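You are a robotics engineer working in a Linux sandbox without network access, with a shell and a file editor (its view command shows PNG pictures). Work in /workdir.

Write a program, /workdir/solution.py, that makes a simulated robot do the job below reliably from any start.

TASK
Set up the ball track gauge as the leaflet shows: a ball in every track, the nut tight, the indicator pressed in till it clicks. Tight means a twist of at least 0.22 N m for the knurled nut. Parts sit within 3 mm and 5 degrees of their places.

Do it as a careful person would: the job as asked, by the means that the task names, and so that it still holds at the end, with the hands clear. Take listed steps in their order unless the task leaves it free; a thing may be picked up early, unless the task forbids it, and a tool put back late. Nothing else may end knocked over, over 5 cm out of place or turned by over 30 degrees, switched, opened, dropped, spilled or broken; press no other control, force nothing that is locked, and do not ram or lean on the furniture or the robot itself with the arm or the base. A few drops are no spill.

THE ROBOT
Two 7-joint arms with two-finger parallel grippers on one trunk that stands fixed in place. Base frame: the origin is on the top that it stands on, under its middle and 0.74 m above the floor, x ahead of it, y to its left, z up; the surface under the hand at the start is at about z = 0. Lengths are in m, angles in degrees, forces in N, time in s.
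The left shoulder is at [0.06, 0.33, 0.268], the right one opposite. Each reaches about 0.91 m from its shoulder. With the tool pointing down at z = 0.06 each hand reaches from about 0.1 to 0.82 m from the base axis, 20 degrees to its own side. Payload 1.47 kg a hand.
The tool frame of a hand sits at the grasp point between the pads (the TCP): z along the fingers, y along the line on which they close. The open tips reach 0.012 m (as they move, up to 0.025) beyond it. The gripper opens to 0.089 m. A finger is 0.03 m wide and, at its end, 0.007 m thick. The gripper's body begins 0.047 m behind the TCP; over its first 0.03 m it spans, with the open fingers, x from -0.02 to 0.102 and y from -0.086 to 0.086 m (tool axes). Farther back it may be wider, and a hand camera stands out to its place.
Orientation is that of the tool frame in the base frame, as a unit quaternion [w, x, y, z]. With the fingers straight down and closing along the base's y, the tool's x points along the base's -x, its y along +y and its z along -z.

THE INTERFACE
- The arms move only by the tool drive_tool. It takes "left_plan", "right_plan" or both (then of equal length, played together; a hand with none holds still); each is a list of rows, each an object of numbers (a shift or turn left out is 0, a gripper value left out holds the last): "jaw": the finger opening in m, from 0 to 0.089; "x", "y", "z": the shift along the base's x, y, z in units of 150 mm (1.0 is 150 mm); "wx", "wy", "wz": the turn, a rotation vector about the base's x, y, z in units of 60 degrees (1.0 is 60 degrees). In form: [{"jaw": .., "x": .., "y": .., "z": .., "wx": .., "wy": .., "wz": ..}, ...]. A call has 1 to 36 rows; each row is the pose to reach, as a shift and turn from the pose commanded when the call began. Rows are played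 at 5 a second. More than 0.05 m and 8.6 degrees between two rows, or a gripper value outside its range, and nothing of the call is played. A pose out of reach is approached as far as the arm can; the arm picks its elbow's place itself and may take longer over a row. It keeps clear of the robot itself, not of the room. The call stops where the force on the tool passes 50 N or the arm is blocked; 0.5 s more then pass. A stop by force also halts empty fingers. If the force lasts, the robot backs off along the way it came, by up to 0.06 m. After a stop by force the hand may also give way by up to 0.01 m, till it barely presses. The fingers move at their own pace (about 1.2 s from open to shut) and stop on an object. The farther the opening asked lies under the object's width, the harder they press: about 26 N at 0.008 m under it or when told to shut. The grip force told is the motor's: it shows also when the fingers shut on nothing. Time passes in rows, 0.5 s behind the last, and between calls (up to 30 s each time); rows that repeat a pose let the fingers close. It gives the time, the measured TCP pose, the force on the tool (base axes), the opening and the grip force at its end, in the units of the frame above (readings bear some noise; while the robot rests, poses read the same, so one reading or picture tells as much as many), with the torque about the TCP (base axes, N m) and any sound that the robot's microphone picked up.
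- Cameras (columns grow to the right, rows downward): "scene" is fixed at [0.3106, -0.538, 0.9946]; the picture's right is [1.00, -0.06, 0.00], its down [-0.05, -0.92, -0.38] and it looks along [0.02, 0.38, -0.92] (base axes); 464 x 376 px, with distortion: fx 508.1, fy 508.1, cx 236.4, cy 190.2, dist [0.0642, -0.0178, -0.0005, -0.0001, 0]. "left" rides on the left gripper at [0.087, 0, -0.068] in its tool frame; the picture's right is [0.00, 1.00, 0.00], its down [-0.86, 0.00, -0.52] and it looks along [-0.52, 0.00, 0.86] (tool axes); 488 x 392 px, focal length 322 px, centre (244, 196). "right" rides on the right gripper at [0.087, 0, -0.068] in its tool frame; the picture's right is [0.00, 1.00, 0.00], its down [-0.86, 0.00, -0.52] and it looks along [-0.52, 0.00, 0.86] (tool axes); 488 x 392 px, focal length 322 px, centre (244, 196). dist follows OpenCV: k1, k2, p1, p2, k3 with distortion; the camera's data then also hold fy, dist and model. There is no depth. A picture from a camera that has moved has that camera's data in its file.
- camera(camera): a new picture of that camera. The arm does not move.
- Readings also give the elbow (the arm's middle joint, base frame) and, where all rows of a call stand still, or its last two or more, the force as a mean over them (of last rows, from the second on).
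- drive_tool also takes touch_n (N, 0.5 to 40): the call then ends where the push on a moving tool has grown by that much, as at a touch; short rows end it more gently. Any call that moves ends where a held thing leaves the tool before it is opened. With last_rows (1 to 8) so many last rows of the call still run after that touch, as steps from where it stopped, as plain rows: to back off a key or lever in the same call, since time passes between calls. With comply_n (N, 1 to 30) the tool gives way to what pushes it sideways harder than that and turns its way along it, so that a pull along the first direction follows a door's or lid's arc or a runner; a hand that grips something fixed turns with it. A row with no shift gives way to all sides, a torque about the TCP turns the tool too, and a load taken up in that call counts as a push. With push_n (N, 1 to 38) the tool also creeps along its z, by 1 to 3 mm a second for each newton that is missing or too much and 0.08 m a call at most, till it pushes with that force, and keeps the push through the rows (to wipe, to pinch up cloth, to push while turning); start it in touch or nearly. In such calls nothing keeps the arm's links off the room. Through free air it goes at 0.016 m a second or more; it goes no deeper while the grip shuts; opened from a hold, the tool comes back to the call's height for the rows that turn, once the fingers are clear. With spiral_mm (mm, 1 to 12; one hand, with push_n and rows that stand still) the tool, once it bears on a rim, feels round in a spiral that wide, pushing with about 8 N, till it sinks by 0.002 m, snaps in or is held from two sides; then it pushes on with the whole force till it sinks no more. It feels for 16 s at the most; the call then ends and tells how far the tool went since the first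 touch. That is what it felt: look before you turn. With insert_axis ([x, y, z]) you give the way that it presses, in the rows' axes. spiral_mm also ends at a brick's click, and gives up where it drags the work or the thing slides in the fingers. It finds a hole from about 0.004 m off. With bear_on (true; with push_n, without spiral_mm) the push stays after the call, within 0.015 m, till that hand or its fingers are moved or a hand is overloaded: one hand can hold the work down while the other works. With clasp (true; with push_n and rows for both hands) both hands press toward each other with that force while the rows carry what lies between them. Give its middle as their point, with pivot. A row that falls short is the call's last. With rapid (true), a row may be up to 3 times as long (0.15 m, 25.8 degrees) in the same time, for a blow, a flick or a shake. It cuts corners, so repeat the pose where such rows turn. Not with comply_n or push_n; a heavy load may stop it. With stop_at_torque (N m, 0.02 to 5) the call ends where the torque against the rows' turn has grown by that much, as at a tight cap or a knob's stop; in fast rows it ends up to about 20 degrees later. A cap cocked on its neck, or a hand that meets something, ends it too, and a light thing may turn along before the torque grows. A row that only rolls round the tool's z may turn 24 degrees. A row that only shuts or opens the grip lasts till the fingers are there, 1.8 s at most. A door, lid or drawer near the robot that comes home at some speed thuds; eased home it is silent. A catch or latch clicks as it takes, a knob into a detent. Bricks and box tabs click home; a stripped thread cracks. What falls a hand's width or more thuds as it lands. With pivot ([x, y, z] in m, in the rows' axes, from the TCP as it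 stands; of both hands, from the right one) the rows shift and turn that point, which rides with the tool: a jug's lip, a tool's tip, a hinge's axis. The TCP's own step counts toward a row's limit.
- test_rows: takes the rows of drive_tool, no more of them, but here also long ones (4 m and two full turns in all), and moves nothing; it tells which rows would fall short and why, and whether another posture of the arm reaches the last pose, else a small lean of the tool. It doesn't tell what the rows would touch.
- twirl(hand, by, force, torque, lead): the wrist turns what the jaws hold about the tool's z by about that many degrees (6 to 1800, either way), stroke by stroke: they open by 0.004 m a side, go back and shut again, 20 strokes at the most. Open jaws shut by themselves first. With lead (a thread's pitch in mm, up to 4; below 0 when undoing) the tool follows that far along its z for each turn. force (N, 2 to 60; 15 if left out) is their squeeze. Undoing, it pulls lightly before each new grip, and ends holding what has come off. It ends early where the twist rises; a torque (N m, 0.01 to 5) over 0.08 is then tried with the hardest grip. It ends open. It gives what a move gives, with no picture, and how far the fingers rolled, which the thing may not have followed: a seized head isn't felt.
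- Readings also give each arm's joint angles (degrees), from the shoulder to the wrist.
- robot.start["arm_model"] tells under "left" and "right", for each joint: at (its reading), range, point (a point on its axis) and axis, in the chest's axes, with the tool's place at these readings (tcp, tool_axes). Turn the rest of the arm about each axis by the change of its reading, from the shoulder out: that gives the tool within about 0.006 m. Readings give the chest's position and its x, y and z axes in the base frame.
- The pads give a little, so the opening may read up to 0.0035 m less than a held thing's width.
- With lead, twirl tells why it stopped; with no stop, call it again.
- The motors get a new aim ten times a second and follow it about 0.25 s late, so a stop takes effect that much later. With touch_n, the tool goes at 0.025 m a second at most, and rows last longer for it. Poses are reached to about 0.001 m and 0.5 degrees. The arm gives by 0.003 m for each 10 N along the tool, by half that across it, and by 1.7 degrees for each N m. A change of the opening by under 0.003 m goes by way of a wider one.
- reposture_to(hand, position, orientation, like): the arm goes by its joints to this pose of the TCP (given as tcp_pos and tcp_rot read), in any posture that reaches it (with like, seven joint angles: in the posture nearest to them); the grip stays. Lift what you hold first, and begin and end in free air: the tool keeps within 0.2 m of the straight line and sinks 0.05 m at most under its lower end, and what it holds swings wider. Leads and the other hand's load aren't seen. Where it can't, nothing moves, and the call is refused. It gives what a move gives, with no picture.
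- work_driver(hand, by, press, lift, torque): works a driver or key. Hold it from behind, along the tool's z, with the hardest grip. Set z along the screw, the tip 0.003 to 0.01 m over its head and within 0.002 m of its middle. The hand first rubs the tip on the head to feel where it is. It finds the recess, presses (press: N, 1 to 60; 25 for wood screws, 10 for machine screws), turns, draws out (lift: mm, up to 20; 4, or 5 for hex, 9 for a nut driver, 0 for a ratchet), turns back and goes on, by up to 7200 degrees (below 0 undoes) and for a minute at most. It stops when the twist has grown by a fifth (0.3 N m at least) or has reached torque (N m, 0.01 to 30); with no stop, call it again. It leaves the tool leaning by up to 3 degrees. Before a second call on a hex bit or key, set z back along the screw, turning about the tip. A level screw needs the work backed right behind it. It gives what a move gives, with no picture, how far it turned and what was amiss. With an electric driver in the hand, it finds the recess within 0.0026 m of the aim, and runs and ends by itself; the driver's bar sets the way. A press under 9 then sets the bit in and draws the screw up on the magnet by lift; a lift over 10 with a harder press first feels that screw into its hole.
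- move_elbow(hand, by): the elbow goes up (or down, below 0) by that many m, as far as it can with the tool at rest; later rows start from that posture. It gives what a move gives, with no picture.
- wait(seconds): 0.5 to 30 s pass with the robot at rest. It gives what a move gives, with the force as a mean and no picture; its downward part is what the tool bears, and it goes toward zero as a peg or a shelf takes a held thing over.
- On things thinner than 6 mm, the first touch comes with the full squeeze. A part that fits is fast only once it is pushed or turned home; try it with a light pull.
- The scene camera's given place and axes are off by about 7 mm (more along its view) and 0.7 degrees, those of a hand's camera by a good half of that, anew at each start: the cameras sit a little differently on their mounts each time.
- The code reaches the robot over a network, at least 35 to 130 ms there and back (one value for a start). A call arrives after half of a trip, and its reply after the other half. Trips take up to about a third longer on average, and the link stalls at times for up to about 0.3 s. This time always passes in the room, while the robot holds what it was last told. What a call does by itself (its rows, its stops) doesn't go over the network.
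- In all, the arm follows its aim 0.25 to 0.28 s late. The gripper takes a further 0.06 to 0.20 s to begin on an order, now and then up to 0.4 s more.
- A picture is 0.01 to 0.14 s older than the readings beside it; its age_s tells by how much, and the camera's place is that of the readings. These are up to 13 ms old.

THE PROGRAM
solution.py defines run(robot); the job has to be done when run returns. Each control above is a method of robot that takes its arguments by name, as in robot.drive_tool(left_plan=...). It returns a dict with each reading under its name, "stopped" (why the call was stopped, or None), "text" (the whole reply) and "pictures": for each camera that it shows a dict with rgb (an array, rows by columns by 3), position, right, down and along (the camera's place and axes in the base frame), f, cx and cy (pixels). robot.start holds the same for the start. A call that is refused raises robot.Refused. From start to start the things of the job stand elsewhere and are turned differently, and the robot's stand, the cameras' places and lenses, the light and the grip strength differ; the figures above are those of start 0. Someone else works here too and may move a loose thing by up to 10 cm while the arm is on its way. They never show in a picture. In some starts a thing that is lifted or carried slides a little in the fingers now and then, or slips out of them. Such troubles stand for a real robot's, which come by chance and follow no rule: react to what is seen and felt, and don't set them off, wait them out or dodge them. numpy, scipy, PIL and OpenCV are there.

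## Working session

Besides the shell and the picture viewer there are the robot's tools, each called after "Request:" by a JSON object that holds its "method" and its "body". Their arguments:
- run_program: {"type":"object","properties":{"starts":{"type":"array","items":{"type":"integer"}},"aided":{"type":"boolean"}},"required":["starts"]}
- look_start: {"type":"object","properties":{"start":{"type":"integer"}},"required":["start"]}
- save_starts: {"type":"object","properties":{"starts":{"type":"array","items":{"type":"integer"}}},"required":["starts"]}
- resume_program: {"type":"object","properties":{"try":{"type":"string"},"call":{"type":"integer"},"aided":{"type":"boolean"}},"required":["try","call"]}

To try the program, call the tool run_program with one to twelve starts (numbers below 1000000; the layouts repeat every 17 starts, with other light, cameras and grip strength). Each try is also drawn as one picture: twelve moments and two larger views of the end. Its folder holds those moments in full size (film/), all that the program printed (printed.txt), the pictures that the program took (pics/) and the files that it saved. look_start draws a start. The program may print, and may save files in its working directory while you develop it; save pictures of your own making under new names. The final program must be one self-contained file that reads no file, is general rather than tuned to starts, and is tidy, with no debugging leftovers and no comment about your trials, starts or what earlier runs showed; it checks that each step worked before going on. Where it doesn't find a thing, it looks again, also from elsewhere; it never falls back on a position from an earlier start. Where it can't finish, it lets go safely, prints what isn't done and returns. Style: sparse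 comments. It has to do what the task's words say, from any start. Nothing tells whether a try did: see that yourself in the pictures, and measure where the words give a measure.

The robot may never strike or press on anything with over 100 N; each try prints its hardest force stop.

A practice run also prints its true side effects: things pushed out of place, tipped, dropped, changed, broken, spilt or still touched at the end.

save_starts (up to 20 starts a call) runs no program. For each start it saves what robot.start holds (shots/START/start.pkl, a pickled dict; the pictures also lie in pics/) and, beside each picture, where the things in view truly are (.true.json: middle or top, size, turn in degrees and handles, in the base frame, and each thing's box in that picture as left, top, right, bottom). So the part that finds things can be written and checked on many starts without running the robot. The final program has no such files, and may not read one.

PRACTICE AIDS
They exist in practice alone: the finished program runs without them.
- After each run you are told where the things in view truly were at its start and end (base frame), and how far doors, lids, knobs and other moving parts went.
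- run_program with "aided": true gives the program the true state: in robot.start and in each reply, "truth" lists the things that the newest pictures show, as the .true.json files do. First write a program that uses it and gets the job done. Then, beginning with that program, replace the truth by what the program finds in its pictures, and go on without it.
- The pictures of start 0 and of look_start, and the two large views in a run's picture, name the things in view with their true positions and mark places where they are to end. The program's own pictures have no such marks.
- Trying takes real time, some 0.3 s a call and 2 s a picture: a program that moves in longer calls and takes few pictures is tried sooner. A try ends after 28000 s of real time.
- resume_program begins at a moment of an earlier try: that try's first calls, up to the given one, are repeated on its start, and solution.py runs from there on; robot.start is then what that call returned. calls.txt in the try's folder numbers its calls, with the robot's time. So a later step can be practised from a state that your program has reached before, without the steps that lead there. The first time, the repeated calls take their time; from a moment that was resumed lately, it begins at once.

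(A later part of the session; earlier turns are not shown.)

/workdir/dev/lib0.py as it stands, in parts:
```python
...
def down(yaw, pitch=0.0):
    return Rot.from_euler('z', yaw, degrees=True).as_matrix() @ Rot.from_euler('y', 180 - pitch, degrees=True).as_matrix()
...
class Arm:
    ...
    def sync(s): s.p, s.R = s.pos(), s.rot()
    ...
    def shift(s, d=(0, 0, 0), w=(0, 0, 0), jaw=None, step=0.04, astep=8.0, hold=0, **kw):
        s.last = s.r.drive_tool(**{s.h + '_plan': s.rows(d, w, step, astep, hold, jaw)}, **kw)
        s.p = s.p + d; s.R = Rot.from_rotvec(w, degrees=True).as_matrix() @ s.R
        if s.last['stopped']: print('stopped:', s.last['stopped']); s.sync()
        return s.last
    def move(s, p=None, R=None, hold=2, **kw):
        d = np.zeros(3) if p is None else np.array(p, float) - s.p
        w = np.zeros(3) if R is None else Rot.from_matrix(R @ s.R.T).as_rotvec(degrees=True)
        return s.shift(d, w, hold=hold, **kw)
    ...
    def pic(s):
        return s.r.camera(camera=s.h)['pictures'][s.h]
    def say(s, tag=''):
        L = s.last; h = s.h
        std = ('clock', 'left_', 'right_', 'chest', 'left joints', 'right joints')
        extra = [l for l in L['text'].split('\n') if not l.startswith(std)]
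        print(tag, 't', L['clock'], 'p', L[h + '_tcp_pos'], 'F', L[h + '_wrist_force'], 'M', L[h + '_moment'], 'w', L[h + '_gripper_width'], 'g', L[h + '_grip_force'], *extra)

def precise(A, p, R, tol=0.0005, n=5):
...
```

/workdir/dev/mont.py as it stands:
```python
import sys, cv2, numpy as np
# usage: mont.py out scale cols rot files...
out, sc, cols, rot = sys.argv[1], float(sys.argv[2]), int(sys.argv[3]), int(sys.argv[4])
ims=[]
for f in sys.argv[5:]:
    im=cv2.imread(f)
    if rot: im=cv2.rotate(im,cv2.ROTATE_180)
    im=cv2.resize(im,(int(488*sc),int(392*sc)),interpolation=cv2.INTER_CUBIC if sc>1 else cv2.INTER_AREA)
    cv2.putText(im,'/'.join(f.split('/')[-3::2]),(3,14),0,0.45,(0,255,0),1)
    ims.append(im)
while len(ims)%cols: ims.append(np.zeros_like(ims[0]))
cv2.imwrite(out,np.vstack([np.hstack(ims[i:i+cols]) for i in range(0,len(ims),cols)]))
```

View /workdir/view/a.png

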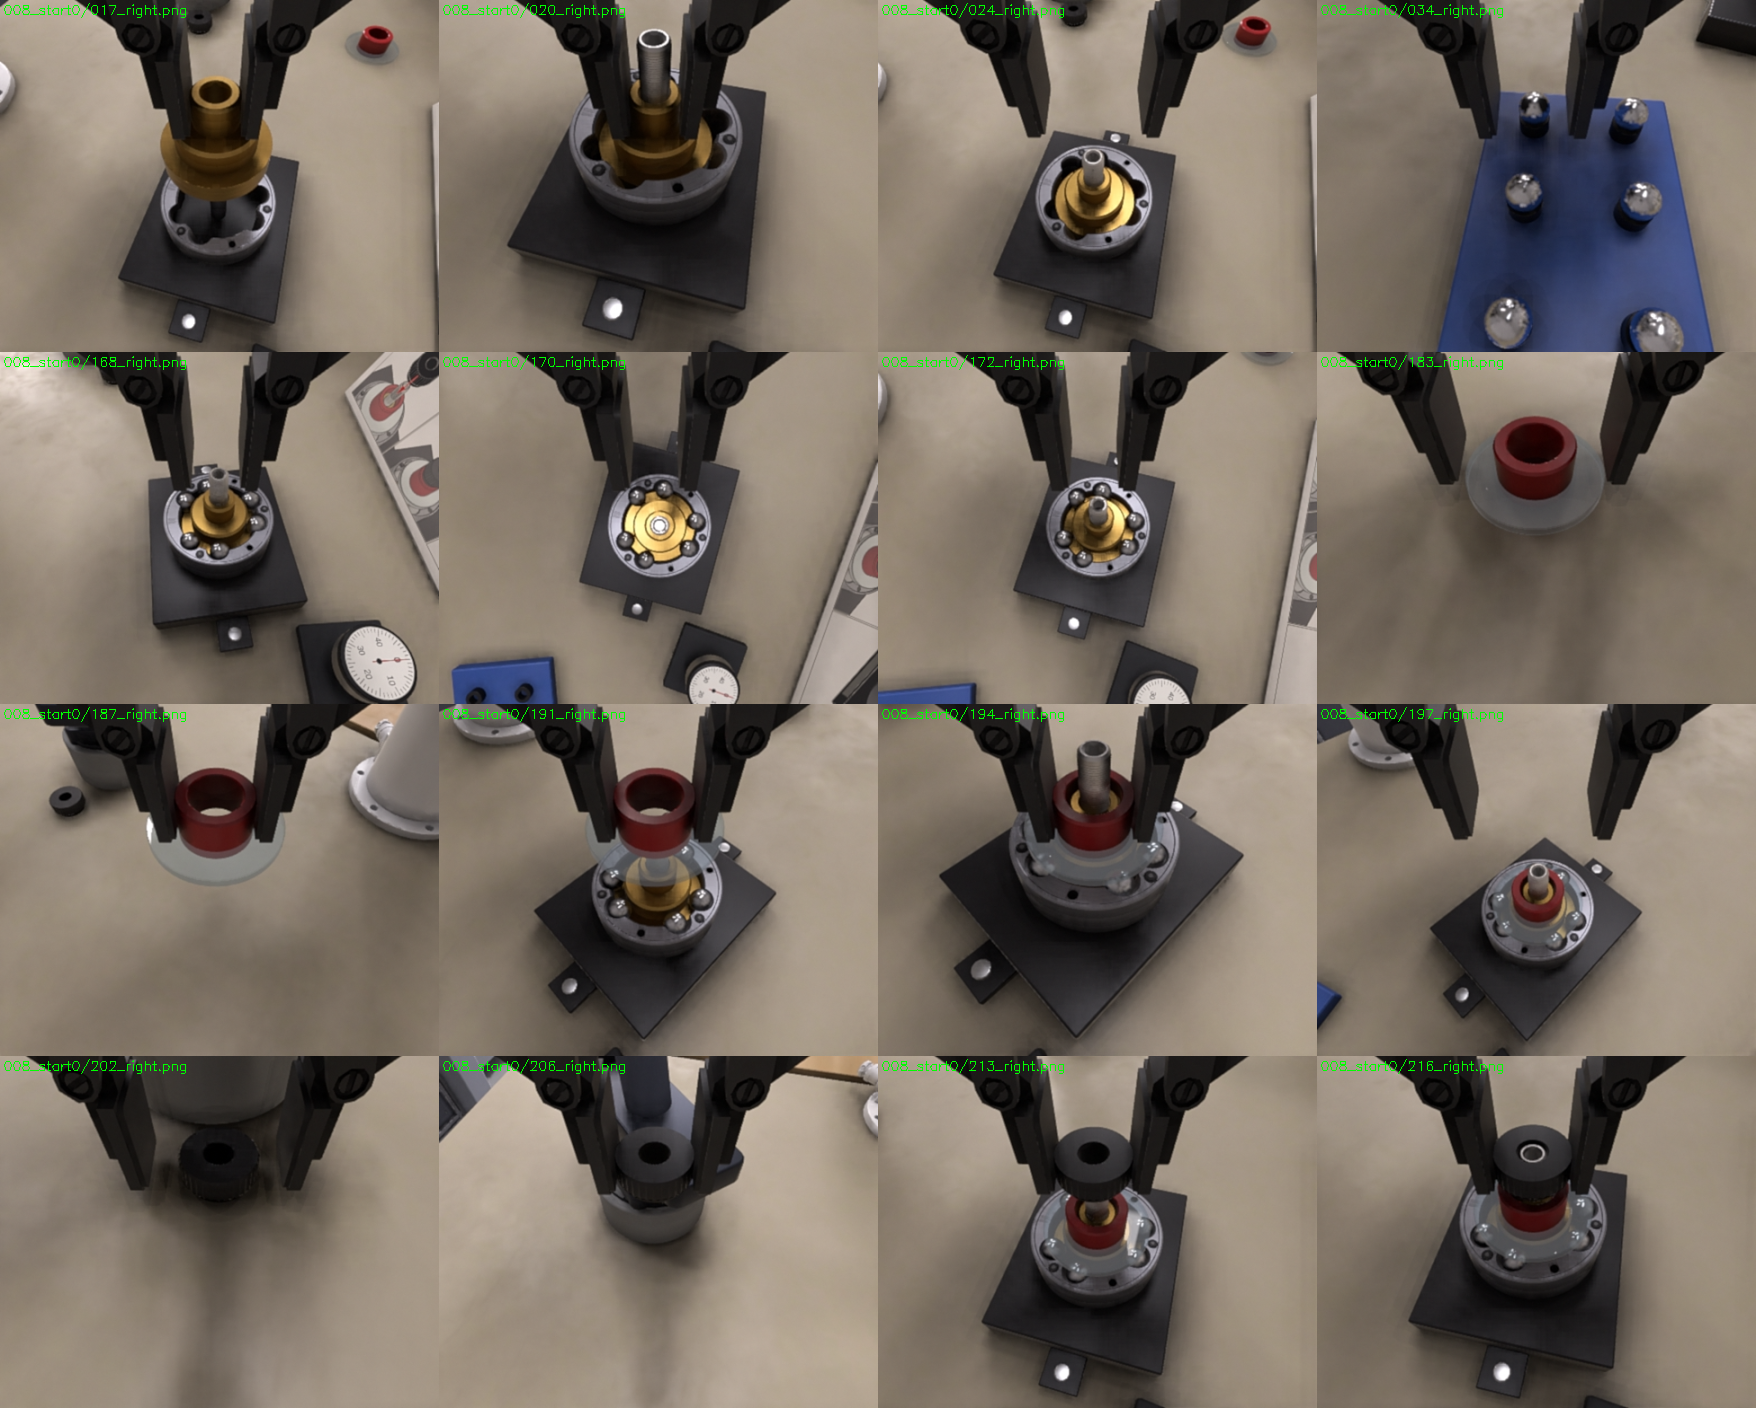

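```bash
cd /workdir; cat > dev/e6.py <<'EOF'
def run(robot):
    A = Arm(robot, 'right')
    G = np.array([0.3233, -0.1543, 0]); Z = np.array([0, 0, 1.0])
    A.say('start'); print(A.last['right_joint angles'])
    for k in range(4):
        A.last = robot.twirl(hand='right', by=720, force=15, torque=0.3, lead=1.75); A.sync(); A.say('twirl'); print(A.last['right_joint angles'], A.last['right_tcp_rot']); A.pic()
        print({k: v for k, v in A.last.items() if not k.startswith(('left_', 'right_', 'chest', 'text', 'pic', 'truth'))})
        if A.last['stopped']: break
    A.move(G + Z * 0.16, down(150), jaw=0.06); A.pic()
    R = down(150); xy = (0.4519, -0.181)
    A.move([*xy, 0.15], R); A.pic(); A.move([*xy, 0.08]); print(precise(A, [*xy, 0.0557], R)); A.pic()
    A.shift(jaw=0.0); A.say('shut')
    A.move([*xy, 0.09], step=0.005); A.say('lifted'); A.pic()
    A.move([*xy, 0.15]); A.pic()
    A.move(G + Z * 0.15); print(precise(A, G + Z * 0.134, R)); A.pic()
    A.shift(hold=2, push_n=6, spiral_mm=3); A.sync(); A.say('spiral'); A.pic()
EOF
cat dev/lib0.py dev/e6.py > solution.py
```

```text
(no output)
```

Request:
{"method": "resume_program", "body": {"try": "008_start0", "call": 185}}

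```text
start 0: the program ran to its end; ended at 412 s after 28 calls; force stops 0; side effects: bg clock is still touched; picture: runs/009_start0/film.png
truly, at the start (base frame, m): gauge cone middle [0.213, -0.023, 0.023], turned -111.0 degrees; steel ball middle [0.373, -0.365, 0.025], turned -115.0 degrees; steel ball middle [0.411, -0.383, 0.025], turned -115.0 degrees; steel ball middle [0.449, -0.401, 0.025], turned -115.0 degrees; steel ball middle [0.39, -0.327, 0.025], turned -115.0 degrees; steel ball middle [0.428, -0.345, 0.025], turned -115.0 degrees; steel ball middle [0.466, -0.362, 0.025], turned -115.0 degrees; ball cover middle [0.221, 0.121, 0.011], turned -133.0 degrees; knurled nut middle [0.077, -0.04, 0.008], turned -146.0 degrees; round indicator middle [0.452, -0.18, 0.031], turned -50.0 degrees; leaflet middle [0.534, 0.002, 0.133], turned -50.0 degrees; indicator stand middle [0.452, -0.18, 0.013], turned -50.0 degrees; ball stand middle [0.419, -0.364, 0.01], turned -25.0 degrees
truly, at the end (base frame, m): gauge cone middle [0.323, -0.153, 0.041], turned -102.0 degrees; steel ball middle [0.349, -0.143, 0.04], turned -61.0 degrees; steel ball middle [0.334, -0.127, 0.04], turned -13.0 degrees; steel ball middle [0.295, -0.157, 0.04], turned -71.0 degrees; steel ball middle [0.319, -0.181, 0.04], turned 0.0 degrees; steel ball middle [0.34, -0.176, 0.04], turned -152.0 degrees; ball cover middle [0.322, -0.153, 0.058], turned -139.0 degrees; knurled nut middle [0.323, -0.153, 0.077], turned -55.0 degrees; round indicator middle [0.323, -0.153, 0.093], turned -50.0 degrees; indicator stand middle [0.452, -0.181, 0.013], turned -50.0 degrees; leaflet middle [0.534, 0.002, 0.133], turned -50.0 degrees; ball stand middle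 [0.419, -0.364, 0.01], turned -25.0 degrees
start t 253.6 p [0.3173, -0.1499, 0.0986] F [0.4, 0.7, 1.1] M [-0.03, -0.02, 0.0] w 0.0322 g 26.2 the right tool went since the first touch: [0.0008, 0.005, -0.0143] stopped in row 3 (right hand): it sank and bears again, or is held from two sides; the commanded pose is now the measured one
[6.5, -19.8, 30.1, 158.2, 16.4, 40.1, 54.2]
twirl t 307.0 p [0.3231, -0.1536, 0.0965] F [-0.4, 0.1, -0.4] M [0.0, -0.01, 0.02] w 0.0487 g 0.0 fingers rolled: 720.0 strokes: 6
[6.7, -18.6, 28.6, 158.0, 15.1, 39.2, 54.6] [-0.005, 0.961, -0.278, -0.003]
{'stopped': None, 'clock': 307.0, 'fingers rolled': 720.0, 'strokes': 6}
twirl t 360.6 p [0.3234, -0.1538, 0.0942] F [0.5, 0.2, -0.8] M [0.03, 0.0, 0.01] w 0.0487 g 0.0 fingers rolled: 720.0 strokes: 6
[8.2, -18.2, 26.9, 158.5, 14.8, 38.1, 54.6] [-0.01, 0.96, -0.279, -0.002]
{'stopped': None, 'clock': 360.6, 'fingers rolled': 720.0, 'strokes': 6}
twirl t 388.3 p [0.3231, -0.1537, 0.0929] F [0.3, -0.7, -0.1] M [-0.01, 0.01, 0.01] w 0.0487 g 0.1 fingers rolled: 260.0 strokes: 4 stopped: the twist at the wrist rose to the torque asked for
[4.7, -18.9, 30.9, 158.9, 17.8, 37.6, 86.4] [-0.014, 0.838, -0.546, -0.006]
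{'stopped': 'the twist at the wrist rose to the torque asked for', 'clock': 388.3, 'fingers rolled': 260.0, 'strokes': 4}
[0.3 0.4 0.1]
shut t 400.7 p [0.4522, -0.1806, 0.0558] F [-0.1, -0.2, 0.2] M [0.01, -0.01, 0.02] w 0.0404 g 25.1
lifted t 403.2 p [0.4516, -0.1805, 0.0898] F [0.3, -1.4, -0.8] M [0.01, 0.02, -0.01] w 0.0404 g 25.8
[0.4 0.  0. ]
stopped: stopped in row 3 (right hand): it sank and bears again, or is held from two sides; the commanded pose is now the measured one
spiral t 411.9 p [0.3236, -0.1537, 0.1178] F [-0.1, 0.2, 1.0] M [0.0, 0.02, -0.03] w 0.0404 g 25.8 the right tool went since the first touch: [-0.0003, 0.0002, -0.0007] heard: snap stopped in row 3 (right hand): it sank and bears again, or is held from two sides; the commanded pose is now the measured one
```

```bash
cd /workdir; d=$(ls -d runs/* | tail -1); f=($(ls $d/pics/*right.png)); echo ${#f[@]}; python3 dev/mont.py view/a.png 0.9 4 1 ${f[@]: -10:1} ${f[@]: -8:7} ; tail -2 $d/calls.txt
```

```text
10
212 411.9 s drive_tool
213 412.0 s camera
```

View /workdir/view/a.png

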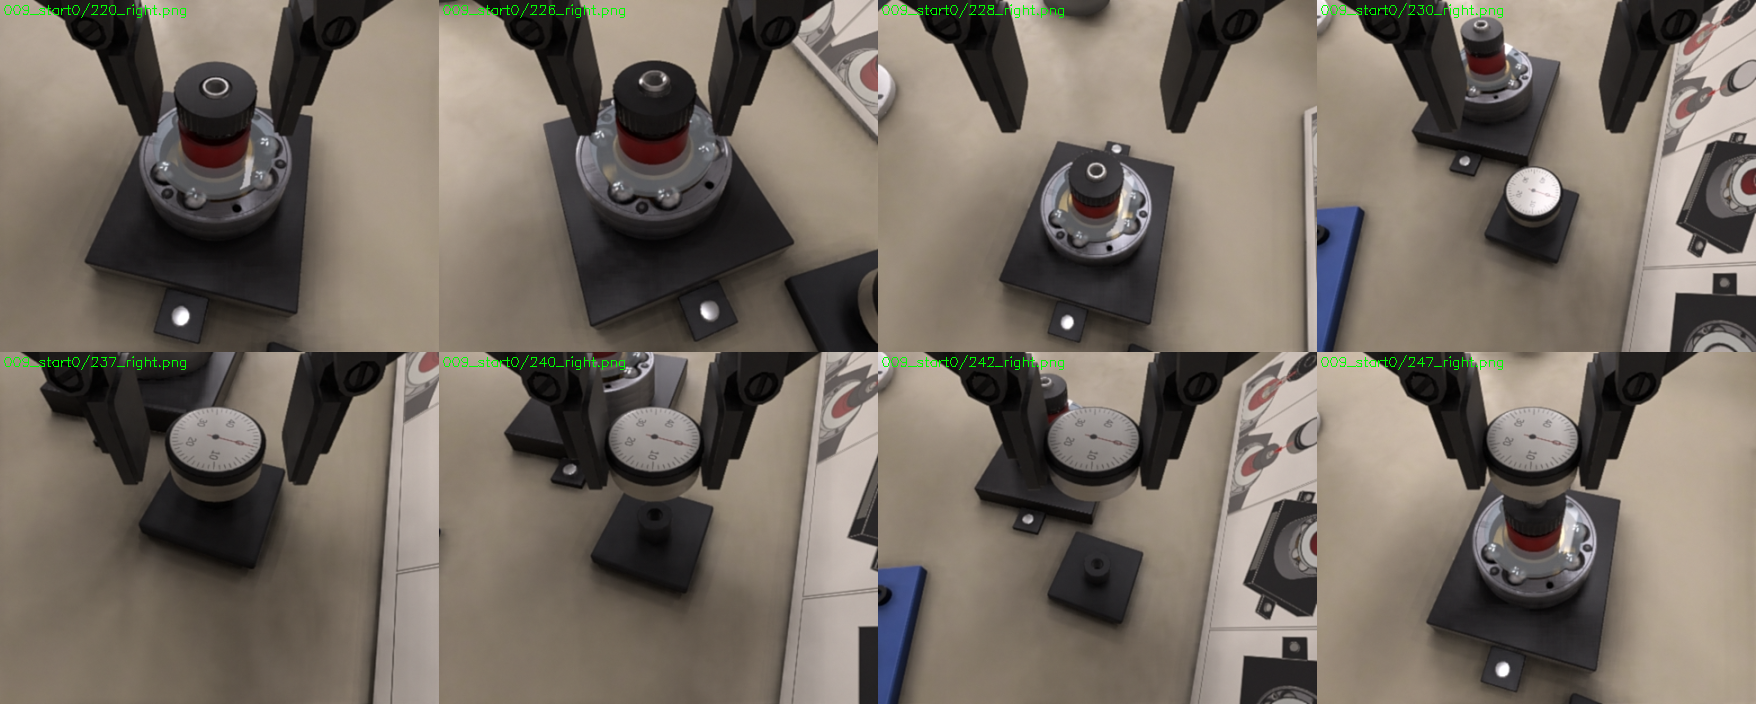

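```bash
cd /workdir; cat > dev/e7.py <<'EOF'
def run(robot):
    A = Arm(robot, 'right')
    A.say('start')
    for f in (10, 20):
        A.shift(hold=8, push_n=f, bear_on=True); A.sync(); A.say('push %d' % f)
    A.last = robot.wait(seconds=1); A.say('wait')
    for k in range(12):
        A.shift([0, 0, 0.001], hold=3); A.say('up')
        if A.last['right_wrist_force'][2] < -9: break
    A.pic()
EOF
cat dev/lib0.py dev/e7.py > solution.py
```

```text
(no output)
```

Request:
{"method": "resume_program", "body": {"try": "009_start0", "call": 212}}

```text
start 0: the program ran to its end; ended at 435 s after 16 calls; force stops 0; side effects: bg clock is still touched; picture: runs/010_start0/film.png
truly, at the start (base frame, m): gauge cone middle [0.213, -0.023, 0.023], turned -111.0 degrees; steel ball middle [0.373, -0.365, 0.025], turned -115.0 degrees; steel ball middle [0.411, -0.383, 0.025], turned -115.0 degrees; steel ball middle [0.449, -0.401, 0.025], turned -115.0 degrees; steel ball middle [0.39, -0.327, 0.025], turned -115.0 degrees; steel ball middle [0.428, -0.345, 0.025], turned -115.0 degrees; steel ball middle [0.466, -0.362, 0.025], turned -115.0 degrees; ball cover middle [0.221, 0.121, 0.011], turned -133.0 degrees; knurled nut middle [0.077, -0.04, 0.008], turned -146.0 degrees; round indicator middle [0.452, -0.18, 0.031], turned -50.0 degrees; leaflet middle [0.534, 0.002, 0.133], turned -50.0 degrees; indicator stand middle [0.452, -0.18, 0.013], turned -50.0 degrees; ball stand middle [0.419, -0.364, 0.01], turned -25.0 degrees
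truly, at the end (base frame, m): gauge cone middle [0.323, -0.153, 0.041], turned -102.0 degrees; steel ball middle [0.349, -0.143, 0.04], turned -60.0 degrees; steel ball middle [0.334, -0.127, 0.04], turned -14.0 degrees; steel ball middle [0.301, -0.136, 0.04], turned -132.0 degrees; steel ball middle [0.295, -0.157, 0.04], turned -71.0 degrees; steel ball middle [0.319, -0.181, 0.04], turned 0.0 degrees; steel ball middle [0.34, -0.176, 0.04], turned -152.0 degrees; ball cover middle [0.323, -0.153, 0.058], turned -140.0 degrees; knurled nut middle [0.323, -0.153, 0.077], turned -52.0 degrees; round indicator middle [0.324, -0.153, 0.097], turned -50.0 degrees; indicator stand middle [0.451, -0.182, 0.013], turned -50.0 degrees; leaflet middle [0.534, 0.002, 0.133], turned -50.0 degrees; ball stand middle [0.419, -0.364, 0.01], turned -25.0 degrees
start t 411.1 p [0.3242, -0.1538, 0.1181] F [0.5, 0.6, 1.4] M [-0.03, 0.01, 0.0] w 0.0406 g 25.6 the right tool went since the first touch: [0.0007, 0.0004, -0.0009] heard: snap stopped in row 3 (right hand): it sank and bears again, or is held from two sides; the commanded pose is now the measured one
push 10 t 413.5 p [0.3243, -0.1538, 0.118] F [-2.7, -1.6, 8.1] M [-0.04, 0.05, 0.0] w 0.0406 g 25.3
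push 20 t 416.0 p [0.3243, -0.1538, 0.118] F [-7.8, -4.3, 18.3] M [-0.11, 0.12, 0.0] w 0.0406 g 24.9
wait t 417.6 p [0.3243, -0.1538, 0.118] F [-7.6, -4.3, 19.4] M [-0.11, 0.17, 0.01] w 0.0406 g 25.4
up t 419.0 p [0.3243, -0.1538, 0.118] F [-7.0, -4.9, 16.5] M [-0.11, 0.11, 0.02] w 0.0406 g 25.1
up t 420.5 p [0.3243, -0.1538, 0.118] F [-4.7, -3.7, 14.0] M [-0.07, 0.14, -0.01] w 0.0406 g 24.8
up t 421.9 p [0.3243, -0.1538, 0.118] F [-4.7, -2.4, 11.0] M [-0.04, 0.1, 0.02] w 0.0406 g 25.1
up t 423.4 p [0.3243, -0.1538, 0.118] F [-3.7, -3.6, 9.1] M [-0.09, 0.01, 0.06] w 0.0406 g 25.4
up t 424.8 p [0.3243, -0.1538, 0.118] F [-1.0, -1.0, 6.5] M [-0.01, 0.03, -0.01] w 0.0406 g 25.1
up t 426.2 p [0.3242, -0.1538, 0.118] F [-1.4, 0.1, 3.2] M [-0.02, 0.03, 0.01] w 0.0406 g 24.9
up t 427.7 p [0.3242, -0.1538, 0.118] F [0.3, 0.2, 0.8] M [-0.01, -0.01, 0.0] w 0.0406 g 25.1
up t 429.1 p [0.3242, -0.1538, 0.118] F [0.8, 0.7, -3.2] M [0.01, -0.09, 0.0] w 0.0406 g 25.0
up t 430.6 p [0.3243, -0.1538, 0.118] F [-2.0, 2.2, -5.6] M [0.02, -0.08, -0.03] w 0.0406 g 25.6
up t 432.0 p [0.3242, -0.1538, 0.118] F [-0.5, 3.0, -6.8] M [0.05, -0.03, -0.06] w 0.0406 g 25.2
up t 433.4 p [0.3243, -0.1538, 0.1217] F [-2.7, 0.7, -1.5] M [0.04, 0.11, -0.01] w 0.0406 g 25.3 heard: pop
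up t 434.9 p [0.3244, -0.1538, 0.1226] F [-1.3, 0.1, -1.8] M [-0.05, 0.04, 0.02] w 0.0406 g 25.4
```

```bash
cd /workdir
cat > dev/core.py <<'EOF'
"""Sets up the ball track gauge: cone, six balls, cover, knurled nut, indicator."""
import cv2
import numpy as np
from scipy.ndimage import map_coordinates
from scipy.optimize import least_squares
from scipy.spatial.transform import Rotation

UP = np.array([0.0, 0.0, 1.0])
CAMERA_AT = np.array([0.087, 0.0, -0.068])
CAMERA_AXES = np.array([[0.0, -0.8561, -0.5168], [1.0, 0.0, 0.0], [0.0, -0.5168, 0.8561]])


class Trouble(Exception):
    pass


def norm(v):
    return float(np.linalg.norm(v))


def turn(vector):
    return Rotation.from_rotvec(vector, degrees=True).as_matrix()


def turn_of(matrix):
    return Rotation.from_matrix(matrix).as_rotvec(degrees=True)


def spoke(angle):
    return np.array([np.cos(np.radians(angle)), np.sin(np.radians(angle)), 0.0])


def bearing(v):
    return float(np.degrees(np.arctan2(v[1], v[0])))


def at_height(p, z):
    return np.array([p[0], p[1], z])


def upright(yaw, pitch=0.0):
    """Tool axes with the fingers down and the camera facing along yaw; pitch swings the fingers that way."""
    return turn(UP * yaw) @ turn([0.0, 180.0 - pitch, 0.0])


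def swing(a, b):
    """The shortest turn from direction a to direction b."""
    axis = np.cross(a, b)
    return axis * np.degrees(np.arctan2(norm(axis), a @ b)) / max(norm(axis), 1e-9)


def tip_reach(opening):
    """How far the finger tips stand beyond the TCP; the fingers ride on 55 mm links."""
    return np.sqrt(0.055 ** 2 - (opening / 2 - 0.0085) ** 2) - 0.030


class Arm:
    """One arm, moved in absolute poses."""

    def __init__(self, robot, side):
        self.robot, self.side, self.reply = robot, side, robot.start
        self.base = at_height(np.add(robot.start["chest position"], robot.start["arm_model"][side]["point"][0]), 0.0)
        self.heard = ""
        self.sync()

    def read(self, name):
        return np.array(self.reply[f"{self.side}_{name}"], float)

    @property
    def pos(self):
        return self.read("tcp_pos")

    @property
    def rot(self):
        return Rotation.from_quat(np.roll(self.read("tcp_rot"), -1)).as_matrix()

    @property
    def opening(self):
        return float(self.read("gripper_width"))

    def sync(self):
        self.p, self.R = self.pos, self.rot

    def take(self, reply):
        self.reply = reply
        self.heard += " ".join(line for line in reply["text"].splitlines() if line.startswith("heard"))

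    def heading(self, p):
        return bearing(p - self.base)

    def polar(self, p, R):
        """Heading, radius, height, wrist roll and lean: a straight line in these keeps off the arm's foot and stops."""
        heading, lean = self.heading(p), swing(-UP, R[:, 2])
        roll = (bearing(-(turn(-lean) @ R)[:, 0]) - heading) % 360
        return np.r_[heading, norm((p - self.base)[:2]), p[2], roll, (turn(-UP * heading) @ lean)[:2]]

    def pose(self, q):
        lean = turn(UP * q[0]) @ np.r_[q[4:], 0.0]
        return self.base + q[1] * spoke(q[0]) + q[2] * UP, turn(lean) @ upright(q[0] + q[3])

    def path(self, goals, step=0.04, start=None):
        poses, here = [], start or (self.p, self.R)
        for goal in goals:
            a, b = self.polar(*here), self.polar(*goal)
            d = np.abs(b - a)
            length = norm([np.radians(d[0]) * max(a[1], b[1]), d[1], d[2]])
            count = int(np.ceil(max(length / step, (abs((b - a)[[0, 3]].sum()) + norm(d[4:]) + 0.6 * d[0]) / 7.5, 1)))
            for t in np.arange(1, count + 1) / count:
                p, R = self.pose(a + (b - a) * t)
                poses.append((here[0] + (goal[0] - here[0]) * t if length < 0.12 else p, R))
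            here = goal
        return poses

    def rows(self, poses, jaw=None):
        names = ("x", "y", "z", "wx", "wy", "wz")
        rows = [dict(zip(names, np.r_[(p - self.p) / 0.15, turn_of(R @ self.R.T) / 60].tolist())) for p, R in poses]
        return {f"{self.side}_plan": rows if jaw is None else [dict(row, jaw=float(jaw)) for row in rows]}

    def play(self, poses, jaw=None, **options):
        """True if the hand got to the last pose."""
        while poses:
            count = 1
            while count < min(len(poses), 36) and norm(turn_of(poses[count][1] @ self.R.T)) < 170:
                count += 1
            self.take(self.robot.drive_tool(**self.rows(poses[:count], jaw), **options))
            (self.p, self.R), poses = poses[count - 1], poses[count:]
            short = self.reply["stopped"] or "out of reach" in self.reply["text"]
            if short or "push_n" in options or norm(self.pos - self.p) > 0.012:
                self.sync()
            if short:
                return False
        return True

    def move(self, p=None, R=None, step=0.04, rest=1, **options):
        goal = (self.p if p is None else np.array(p, float), self.R if R is None else R)
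        return self.play(self.path([goal], step) + [goal] * rest, **options)

    def settle(self, within=0.0007, tries=5):
        """Works off the joints' dead band by the pose readings."""
        p, R = self.p, self.R
        for _ in range(tries):
            miss, twist = p - self.pos, turn_of(R @ self.rot.T)
            if norm(miss * [1, 1, 0.7]) < within and norm(twist) < 0.6:
                break
            if not self.play([(p + 0.7 * miss, turn(0.7 * twist * (norm(twist) > 0.3)) @ R)]):
                return False
            self.p, self.R = p, R
        return True

    def grip(self, opening):
        self.play([(self.p, self.R)], jaw=opening)
        if abs(self.opening - opening) > 0.002:
            self.play([(self.p, self.R)] * 2, jaw=opening)
        return self.opening

    def reaches(self, goals):
        poses = self.path(goals)
        poses = poses[::-1][::-(-len(poses) // 36)][::-1]
        return "short" not in self.robot.test_rows(**self.rows(poses))["text"]

    def aim_camera(self, target, distance, roll=180.0, pitch=-31.1):
        R = upright(self.heading(target) + roll, pitch)
        return target - R @ (CAMERA_AXES[:, 2] * distance + CAMERA_AT), R
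EOF
cat > dev/e8.py <<'EOF'

def run(robot):
    L, A = Arm(robot, 'left'), Arm(robot, 'right')
    print(L.reply['left_tcp_rot'], A.reply['right_tcp_rot'])
    print(L.move(L.base + 0.2 * spoke(-45) + 0.70 * UP, upright(0)), L.read('joint angles'), L.read('elbow'))
    for q in ((0.33, -0.38), (0.33, -0.16), (0.26, 0.04)):
        print(A.move(*A.aim_camera(at_height(q, 0), 0.48), rest=2), A.read('joint angles'))
        robot.camera(camera='right')
EOF
cat dev/core.py dev/e8.py > solution.py
```

```text
(no output)
```

Request:
{"method": "run_program", "body": {"starts": [1,2,3,4,5,6,7,8,9]}}

```text
start 1: the program ran to its end; ended at 15 s after 7 calls; force stops 0; side effects: none; picture: runs/011_start1/film.png
truly, at the start (base frame, m): gauge cone middle [0.116, -0.079, 0.023], turned -133.0 degrees; steel ball middle [0.336, -0.38, 0.025], turned -152.0 degrees; steel ball middle [0.356, -0.417, 0.025], turned -152.0 degrees; steel ball middle [0.353, -0.323, 0.025], turned -152.0 degrees; steel ball middle [0.373, -0.36, 0.025], turned -152.0 degrees; steel ball middle [0.393, -0.397, 0.025], turned -152.0 degrees; ball cover middle [0.126, 0.086, 0.011], turned -142.0 degrees; knurled nut middle [0.072, -0.169, 0.008], turned -108.0 degrees; round indicator middle [0.487, -0.278, 0.031], turned -52.0 degrees; leaflet middle [0.551, 0.015, 0.133], turned -38.0 degrees; ball stand middle [0.355, -0.37, 0.01], turned -62.0 degrees; indicator stand middle [0.487, -0.278, 0.013], turned -52.0 degrees
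truly, at the end (base frame, m): gauge cone middle [0.116, -0.079, 0.023], turned -133.0 degrees; ball cover middle [0.126, 0.086, 0.011], turned -142.0 degrees; knurled nut middle [0.072, -0.169, 0.008], turned -108.0 degrees; round indicator middle [0.487, -0.278, 0.031], turned -52.0 degrees; leaflet middle [0.551, 0.015, 0.133], turned -38.0 degrees
[0.0, 0.0, 1.0, -0.001] [0.0, 0.0, 1.0, 0.0]
False [  39.     7.1    9.3   19.6   -2.4  153.2 -134. ] [0.1257 0.2677 0.5524]
True [-11.9 -75.7   0.5 151.8   1.1  72.8  -1.1]
True [ 14.5 -66.7   9.  149.2  15.5  67.  -14.3]
True [ 29.5 -47.3  22.2 139.5  27.   56.3 -21.3]

start 2: the program ran to its end; ended at 17 s after 7 calls; force stops 0; side effects: none; picture: runs/011_start2/film.png
truly, at the start (base frame, m): gauge cone middle [0.162, -0.099, 0.023], turned 163.0 degrees; steel ball middle [0.19, -0.361, 0.025], turned -151.0 degrees; steel ball middle [0.21, -0.397, 0.025], turned -151.0 degrees; steel ball middle [0.231, -0.434, 0.025], turned -151.0 degrees; steel ball middle [0.226, -0.34, 0.025], turned -151.0 degrees; steel ball middle [0.247, -0.377, 0.025], turned -151.0 degrees; steel ball middle [0.268, -0.413, 0.025], turned -151.0 degrees; ball cover middle [0.261, 0.023, 0.011], turned 170.0 degrees; knurled nut middle [0.09, -0.04, 0.008], turned 153.0 degrees; round indicator middle [0.356, -0.386, 0.031], turned -69.0 degrees; leaflet middle [0.542, -0.097, 0.133], turned -96.0 degrees
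truly, at the end (base frame, m): gauge cone middle [0.162, -0.099, 0.023], turned 163.0 degrees; steel ball middle [0.19, -0.361, 0.025], turned -151.0 degrees; steel ball middle [0.21, -0.397, 0.025], turned -151.0 degrees; steel ball middle [0.231, -0.434, 0.025], turned -151.0 degrees; steel ball middle [0.226, -0.34, 0.025], turned -151.0 degrees; steel ball middle [0.247, -0.377, 0.025], turned -151.0 degrees; steel ball middle [0.268, -0.413, 0.025], turned -151.0 degrees; ball cover middle [0.261, 0.023, 0.011], turned 170.0 degrees; knurled nut middle [0.09, -0.04, 0.008], turned 153.0 degrees; round indicator middle [0.356, -0.386, 0.031], turned -69.0 degrees; leaflet middle [0.542, -0.097, 0.133], turned -96.0 degrees
[0.0, 0.0, 1.0, 0.0] [0.0, 0.0, 1.0, 0.0]
False [  39.9    3.8    6.7   25.1   -0.9  150.8 -134.2] [0.1121 0.2796 0.5569]
True [-12.5 -75.6   0.7 151.8   1.6  72.7  -1.7]
True [ 12.9 -67.3   9.2 149.5  16.6  67.4 -15.6]
True [ 29.3 -47.4  22.3 139.8  27.6  56.3 -22.1]

start 3: the program ran to its end; ended at 15 s after 7 calls; force stops 0; side effects: none; picture: runs/011_start3/film.png
truly, at the start (base frame, m): gauge cone middle [0.174, -0.175, 0.023], turned -151.0 degrees; steel ball middle [0.294, -0.396, 0.025], turned -96.0 degrees; steel ball middle [0.336, -0.4, 0.025], turned -96.0 degrees; steel ball middle [0.378, -0.404, 0.025], turned -96.0 degrees; steel ball middle [0.299, -0.354, 0.025], turned -96.0 degrees; steel ball middle [0.34, -0.358, 0.025], turned -96.0 degrees; steel ball middle [0.382, -0.362, 0.025], turned -96.0 degrees; ball cover middle [0.173, 0.087, 0.011], turned -137.0 degrees; knurled nut middle [0.01, -0.112, 0.008], turned -102.0 degrees; round indicator middle [0.423, -0.249, 0.031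], turned -57.0 degrees; ball stand middle [0.338, -0.379, 0.01], turned -6.0 degrees; leaflet middle [0.55, 0.023, 0.133], turned -49.0 degrees; indicator stand middle [0.423, -0.249, 0.013], turned -57.0 degrees
truly, at the end (base frame, m): gauge cone middle [0.174, -0.175, 0.023], turned -151.0 degrees; steel ball middle [0.294, -0.396, 0.025], turned -96.0 degrees; steel ball middle [0.336, -0.4, 0.025], turned -96.0 degrees; steel ball middle [0.378, -0.404, 0.025], turned -96.0 degrees; steel ball middle [0.299, -0.354, 0.025], turned -96.0 degrees; steel ball middle [0.34, -0.358, 0.025], turned -96.0 degrees; steel ball middle [0.382, -0.362, 0.025], turned -96.0 degrees; ball cover middle [0.173, 0.087, 0.011], turned -137.0 degrees; knurled nut middle [0.01, -0.112, 0.008], turned -102.0 degrees; round indicator middle [0.423, -0.249, 0.031], turned -57.0 degrees; leaflet middle [0.55, 0.023, 0.133], turned -49.0 degrees
[0.0, 0.0, 1.0, 0.0] [0.0, 0.0, 1.0, 0.0]
False [ 4.650e+01  5.000e+00 -4.000e-01  2.090e+01  1.000e-01  1.539e+02
 -1.338e+02] [0.1155 0.2732 0.5549]
True [ -2.1 -76.1  -3.2 151.8  -6.8  73.1   6.9]
True [ 23.8 -65.9   4.5 149.6   7.5  65.4  -6.5]
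True [ 40.9 -45.1  15.1 140.5  17.8  53.2 -13.8]

start 4: the program ran to its end; ended at 16 s after 7 calls; force stops 0; side effects: none; picture: runs/011_start4/film.png
truly, at the start (base frame, m): steel ball middle [0.337, -0.35, 0.025], turned -111.0 degrees; steel ball middle [0.376, -0.365, 0.025], turned -111.0 degrees; steel ball middle [0.416, -0.38, 0.025], turned -111.0 degrees; steel ball middle [0.352, -0.31, 0.025], turned -111.0 degrees; steel ball middle [0.392, -0.325, 0.025], turned -111.0 degrees; steel ball middle [0.431, -0.341, 0.025], turned -111.0 degrees; ball cover middle [0.174, 0.083, 0.011], turned -157.0 degrees; knurled nut middle [0.153, -0.082, 0.008], turned -172.0 degrees; round indicator middle [0.433, -0.22, 0.031], turned -17.0 degrees; leaflet middle [0.571, -0.011, 0.133], turned -47.0 degrees; indicator stand middle [0.433, -0.22, 0.013], turned -17.0 degrees; ball stand middle [0.384, -0.345, 0.01], turned -21.0 degrees
truly, at the end (base frame, m): gauge cone middle [0.162, -0.219, 0.023], turned -103.0 degrees; steel ball middle [0.337, -0.35, 0.025], turned -111.0 degrees; steel ball middle [0.376, -0.365, 0.025], turned -111.0 degrees; steel ball middle [0.416, -0.38, 0.025], turned -111.0 degrees; steel ball middle [0.352, -0.31, 0.025], turned -111.0 degrees; steel ball middle [0.392, -0.325, 0.025], turned -111.0 degrees; steel ball middle [0.431, -0.341, 0.025], turned -111.0 degrees; ball cover middle [0.174, 0.083, 0.011], turned -157.0 degrees; knurled nut middle [0.153, -0.082, 0.008], turned -172.0 degrees; round indicator middle [0.433, -0.22, 0.031], turned -17.0 degrees; leaflet middle [0.571, -0.011, 0.133], turned -47.0 degrees
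[0.0, 0.0, 1.0, 0.0] [0.0, 0.0, 1.0, 0.0]
False [  31.2    5.4   19.2   21.4   -4.   153.1 -133.3] [0.117  0.2747 0.555 ]
True [ -9.4 -75.7  -0.5 152.   -1.1  72.7   1. ]
True [ 16.2 -66.7   8.1 149.3  13.9  66.9 -12.7]
True [ 32.4 -46.3  20.7 139.4  24.6  55.3 -19.1]

start 5: the program ran to its end; ended at 16 s after 7 calls; force stops 0; side effects: none; picture: runs/011_start5/film.png
truly, at the start (base frame, m): steel ball middle [0.165, -0.407, 0.025], turned -147.0 degrees; steel ball middle [0.188, -0.442, 0.025], turned -147.0 degrees; steel ball middle [0.211, -0.477, 0.025], turned -147.0 degrees; steel ball middle [0.2, -0.384, 0.025], turned -147.0 degrees; steel ball middle [0.224, -0.419, 0.025], turned -147.0 degrees; steel ball middle [0.247, -0.454, 0.025], turned -147.0 degrees; ball cover middle [0.361, 0.095, 0.011], turned -167.0 degrees; round indicator middle [0.315, -0.291, 0.031], turned -100.0 degrees; leaflet middle [0.544, -0.08, 0.133], turned -86.0 degrees; indicator stand middle [0.315, -0.291, 0.013], turned -100.0 degrees; ball stand middle [0.206, -0.43, 0.01], turned -57.0 degrees
truly, at the end (base frame, m): gauge cone middle [0.165, -0.081, 0.023], turned -148.0 degrees; steel ball middle [0.165, -0.407, 0.025], turned -147.0 degrees; steel ball middle [0.188, -0.442, 0.025], turned -147.0 degrees; steel ball middle [0.211, -0.477, 0.025], turned -147.0 degrees; steel ball middle [0.2, -0.384, 0.025], turned -147.0 degrees; steel ball middle [0.224, -0.419, 0.025], turned -147.0 degrees; steel ball middle [0.247, -0.454, 0.025], turned -147.0 degrees; ball cover middle [0.361, 0.095, 0.011], turned -167.0 degrees; knurled nut middle [0.123, 0.091, 0.008], turned -149.0 degrees; round indicator middle [0.315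, -0.291, 0.031], turned -100.0 degrees; leaflet middle [0.544, -0.08, 0.133], turned -86.0 degrees
[0.0, 0.0, 1.0, 0.0] [0.0, 0.0, 1.0, 0.0]
False [  42.     5.1    4.8   21.5   -0.9  153.2 -134.1] [0.1144 0.2753 0.5531]
True [-13.3 -75.6   1.  151.7   2.3  73.   -2.4]
True [ 12.3 -67.1  10.  149.1  17.3  67.5 -15.8]
True [ 27.4 -47.8  23.5 139.2  28.7  57.2 -22.9]

start 6: the program ran to its end; ended at 17 s after 7 calls; force stops 0; side effects: none; picture: runs/011_start6/film.png
truly, at the start (base frame, m): steel ball middle [0.218, -0.4, 0.025], turned -167.0 degrees; steel ball middle [0.227, -0.441, 0.025], turned -167.0 degrees; steel ball middle [0.236, -0.482, 0.025], turned -167.0 degrees; steel ball middle [0.259, -0.391, 0.025], turned -167.0 degrees; steel ball middle [0.268, -0.432, 0.025], turned -167.0 degrees; steel ball middle [0.277, -0.473, 0.025], turned -167.0 degrees; ball cover middle [0.383, 0.098, 0.011], turned 147.0 degrees; knurled nut middle [0.221, 0.113, 0.008], turned 180.0 degrees; round indicator middle [0.367, -0.317, 0.031], turned -89.0 degrees; leaflet middle [0.529, -0.18, 0.133], turned -86.0 degrees; ball stand middle [0.247, -0.437, 0.01], turned -77.0 degrees; indicator stand middle [0.367, -0.317, 0.013], turned -89.0 degrees
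truly, at the end (base frame, m): gauge cone middle [0.212, -0.006, 0.023], turned 155.0 degrees; steel ball middle [0.218, -0.4, 0.025], turned -167.0 degrees; steel ball middle [0.227, -0.441, 0.025], turned -167.0 degrees; steel ball middle [0.236, -0.482, 0.025], turned -167.0 degrees; steel ball middle [0.259, -0.391, 0.025], turned -167.0 degrees; steel ball middle [0.268, -0.432, 0.025], turned -167.0 degrees; steel ball middle [0.277, -0.473, 0.025], turned -167.0 degrees; ball cover middle [0.383, 0.098, 0.011], turned 147.0 degrees; knurled nut middle [0.221, 0.113, 0.008], turned 180.0 degrees; round indicator middle [0.367, -0.317, 0.031], turned -89.0 degrees; leaflet middle [0.529, -0.18, 0.133], turned -86.0 degrees
[0.0, 0.0, 1.0, 0.0] [0.0, 0.0, 1.0, 0.0]
False [  34.5    2.8   11.7   26.4   -1.2  150.6 -134.8] [0.1091 0.2827 0.5583]
True [-13.7 -75.5   1.2 151.6   2.5  73.   -2.6]
True [ 11.8 -67.1  10.4 148.7  17.6  68.  -15.9]
True [ 27.  -48.1  23.7 139.3  29.4  57.5 -23.2]

start 7: the program ran to its end; ended at 16 s after 7 calls; force stops 0; side effects: none; picture: runs/011_start7/film.png
truly, at the start (base frame, m): gauge cone middle [0.148, -0.192, 0.023], turned -135.0 degrees; steel ball middle [0.268, -0.291, 0.025], turned -110.0 degrees; steel ball middle [0.307, -0.305, 0.025], turned -110.0 degrees; steel ball middle [0.347, -0.319, 0.025], turned -110.0 degrees; steel ball middle [0.282, -0.252, 0.025], turned -110.0 degrees; steel ball middle [0.322, -0.266, 0.025], turned -110.0 degrees; steel ball middle [0.361, -0.28, 0.025], turned -110.0 degrees; ball cover middle [0.159, 0.075, 0.011], turned -172.0 degrees; knurled nut middle [0.195, -0.082, 0.008], turned -154.0 degrees; round indicator middle [0.493, -0.152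, 0.031], turned -65.0 degrees; leaflet middle [0.579, 0.009, 0.133], turned -47.0 degrees; indicator stand middle [0.493, -0.152, 0.013], turned -65.0 degrees; ball stand middle [0.314, -0.285, 0.01], turned -20.0 degrees
truly, at the end (base frame, m): gauge cone middle [0.148, -0.192, 0.023], turned -135.0 degrees; steel ball middle [0.268, -0.291, 0.025], turned -110.0 degrees; steel ball middle [0.307, -0.305, 0.025], turned -110.0 degrees; steel ball middle [0.282, -0.252, 0.025], turned -110.0 degrees; steel ball middle [0.322, -0.266, 0.025], turned -110.0 degrees; steel ball middle [0.361, -0.28, 0.025], turned -110.0 degrees; ball cover middle [0.159, 0.075, 0.011], turned -172.0 degrees; knurled nut middle [0.195, -0.082, 0.008], turned -154.0 degrees; round indicator middle [0.493, -0.152, 0.031], turned -65.0 degrees; leaflet middle [0.579, 0.009, 0.133], turned -47.0 degrees
[0.0, 0.0, 1.0, 0.0] [0.0, 0.0, 1.0, 0.0]
False [  43.1    3.7    3.1   23.6   -0.4  152.4 -134.2] [0.1094 0.2804 0.5562]
True [  0.3 -75.8  -4.  151.5  -8.6  73.5   9.1]
True [ 26.2 -66.    3.  149.8   5.4  65.2  -5. ]
True [ 43.2 -44.   13.  139.9  15.5  53.1 -12.6]

start 8: the program ran to its end; ended at 16 s after 7 calls; force stops 0; side effects: none; picture: runs/011_start8/film.png
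truly, at the start (base frame, m): gauge cone middle [0.222, -0.049, 0.023], turned -164.0 degrees; steel ball middle [0.226, -0.34, 0.025], turned 146.0 degrees; steel ball middle [0.203, -0.374, 0.025], turned 146.0 degrees; steel ball middle [0.179, -0.409, 0.025], turned 146.0 degrees; steel ball middle [0.261, -0.363, 0.025], turned 146.0 degrees; steel ball middle [0.237, -0.398, 0.025], turned 146.0 degrees; steel ball middle [0.213, -0.433, 0.025], turned 146.0 degrees; ball cover middle [0.416, 0.076, 0.011], turned 170.0 degrees; knurled nut middle [0.157, 0.067, 0.008], turned -151.0 degrees; round indicator middle [0.355, -0.36, 0.031], turned -97.0 degrees; leaflet middle [0.539, -0.223, 0.133], turned -95.0 degrees
truly, at the end (base frame, m): gauge cone middle [0.222, -0.049, 0.023], turned -164.0 degrees; ball cover middle [0.416, 0.076, 0.011], turned 170.0 degrees; knurled nut middle [0.157, 0.067, 0.008], turned -151.0 degrees; round indicator middle [0.355, -0.36, 0.031], turned -97.0 degrees
[0.0, 0.0, 1.0, 0.0] [0.0, 0.0, 1.0, 0.0]
False [  45.3    4.7    1.7   22.3   -0.3  153.  -133.3] [0.1135 0.2752 0.5573]
True [-12.3 -75.8   0.4 151.7   1.4  72.8  -1.5]
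True [ 14.3 -67.2   9.3 149.6  16.   66.8 -14.2]
True [ 29.3 -47.6  22.3 139.9  27.4  56.5 -21.8]

start 9: the program ran to its end; ended at 16 s after 7 calls; force stops 0; side effects: none; picture: runs/011_start9/film.png
truly, at the start (base frame, m): gauge cone middle [0.17, -0.141, 0.023], turned 145.0 degrees; steel ball middle [0.245, -0.313, 0.025], turned 153.0 degrees; steel ball middle [0.226, -0.35, 0.025], turned 153.0 degrees; steel ball middle [0.207, -0.387, 0.025], turned 153.0 degrees; steel ball middle [0.282, -0.332, 0.025], turned 153.0 degrees; steel ball middle [0.263, -0.369, 0.025], turned 153.0 degrees; steel ball middle [0.244, -0.406, 0.025], turned 153.0 degrees; ball cover middle [0.251, 0.012, 0.011], turned -146.0 degrees; knurled nut middle [0.149, 0.074, 0.008], turned -164.0 degrees; round indicator middle [0.364, -0.313, 0.031], turned -90.0 degrees; leaflet middle [0.535, -0.132, 0.133], turned -88.0 degrees
truly, at the end (base frame, m): gauge cone middle [0.17, -0.141, 0.023], turned 145.0 degrees; steel ball middle [0.245, -0.313, 0.025], turned 153.0 degrees; steel ball middle [0.226, -0.35, 0.025], turned 153.0 degrees; steel ball middle [0.207, -0.387, 0.025], turned 153.0 degrees; steel ball middle [0.282, -0.332, 0.025], turned 153.0 degrees; steel ball middle [0.263, -0.369, 0.025], turned 153.0 degrees; steel ball middle [0.244, -0.406, 0.025], turned 153.0 degrees; ball cover middle [0.251, 0.012, 0.011], turned -146.0 degrees; knurled nut middle [0.149, 0.074, 0.008], turned -164.0 degrees; round indicator middle [0.364, -0.313, 0.031], turned -90.0 degrees; leaflet middle [0.535, -0.132, 0.133], turned -88.0 degrees
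[0.0, 0.0, 1.0, 0.0] [0.0, 0.0, 1.0, 0.0]
False [  44.8    5.8    2.3   19.1   -0.5  154.7 -133.4] [0.1168 0.2728 0.5536]
True [-11.9 -76.    0.3 152.    1.2  73.   -1.3]
True [ 14.4 -66.4   9.1 149.   15.6  67.  -14. ]
True [ 29.5 -46.8  22.5 139.   26.7  56.2 -20.9]
```

```bash
cd /workdir; f=(); for s in 1 2 4 5 7 8; do f+=($(ls runs/011_start$s/pics/*right.png | tail -3)); done; python3 dev/mont.py view/a.png 0.66 6 0 ${f[@]}
```

```text
(no output)
```

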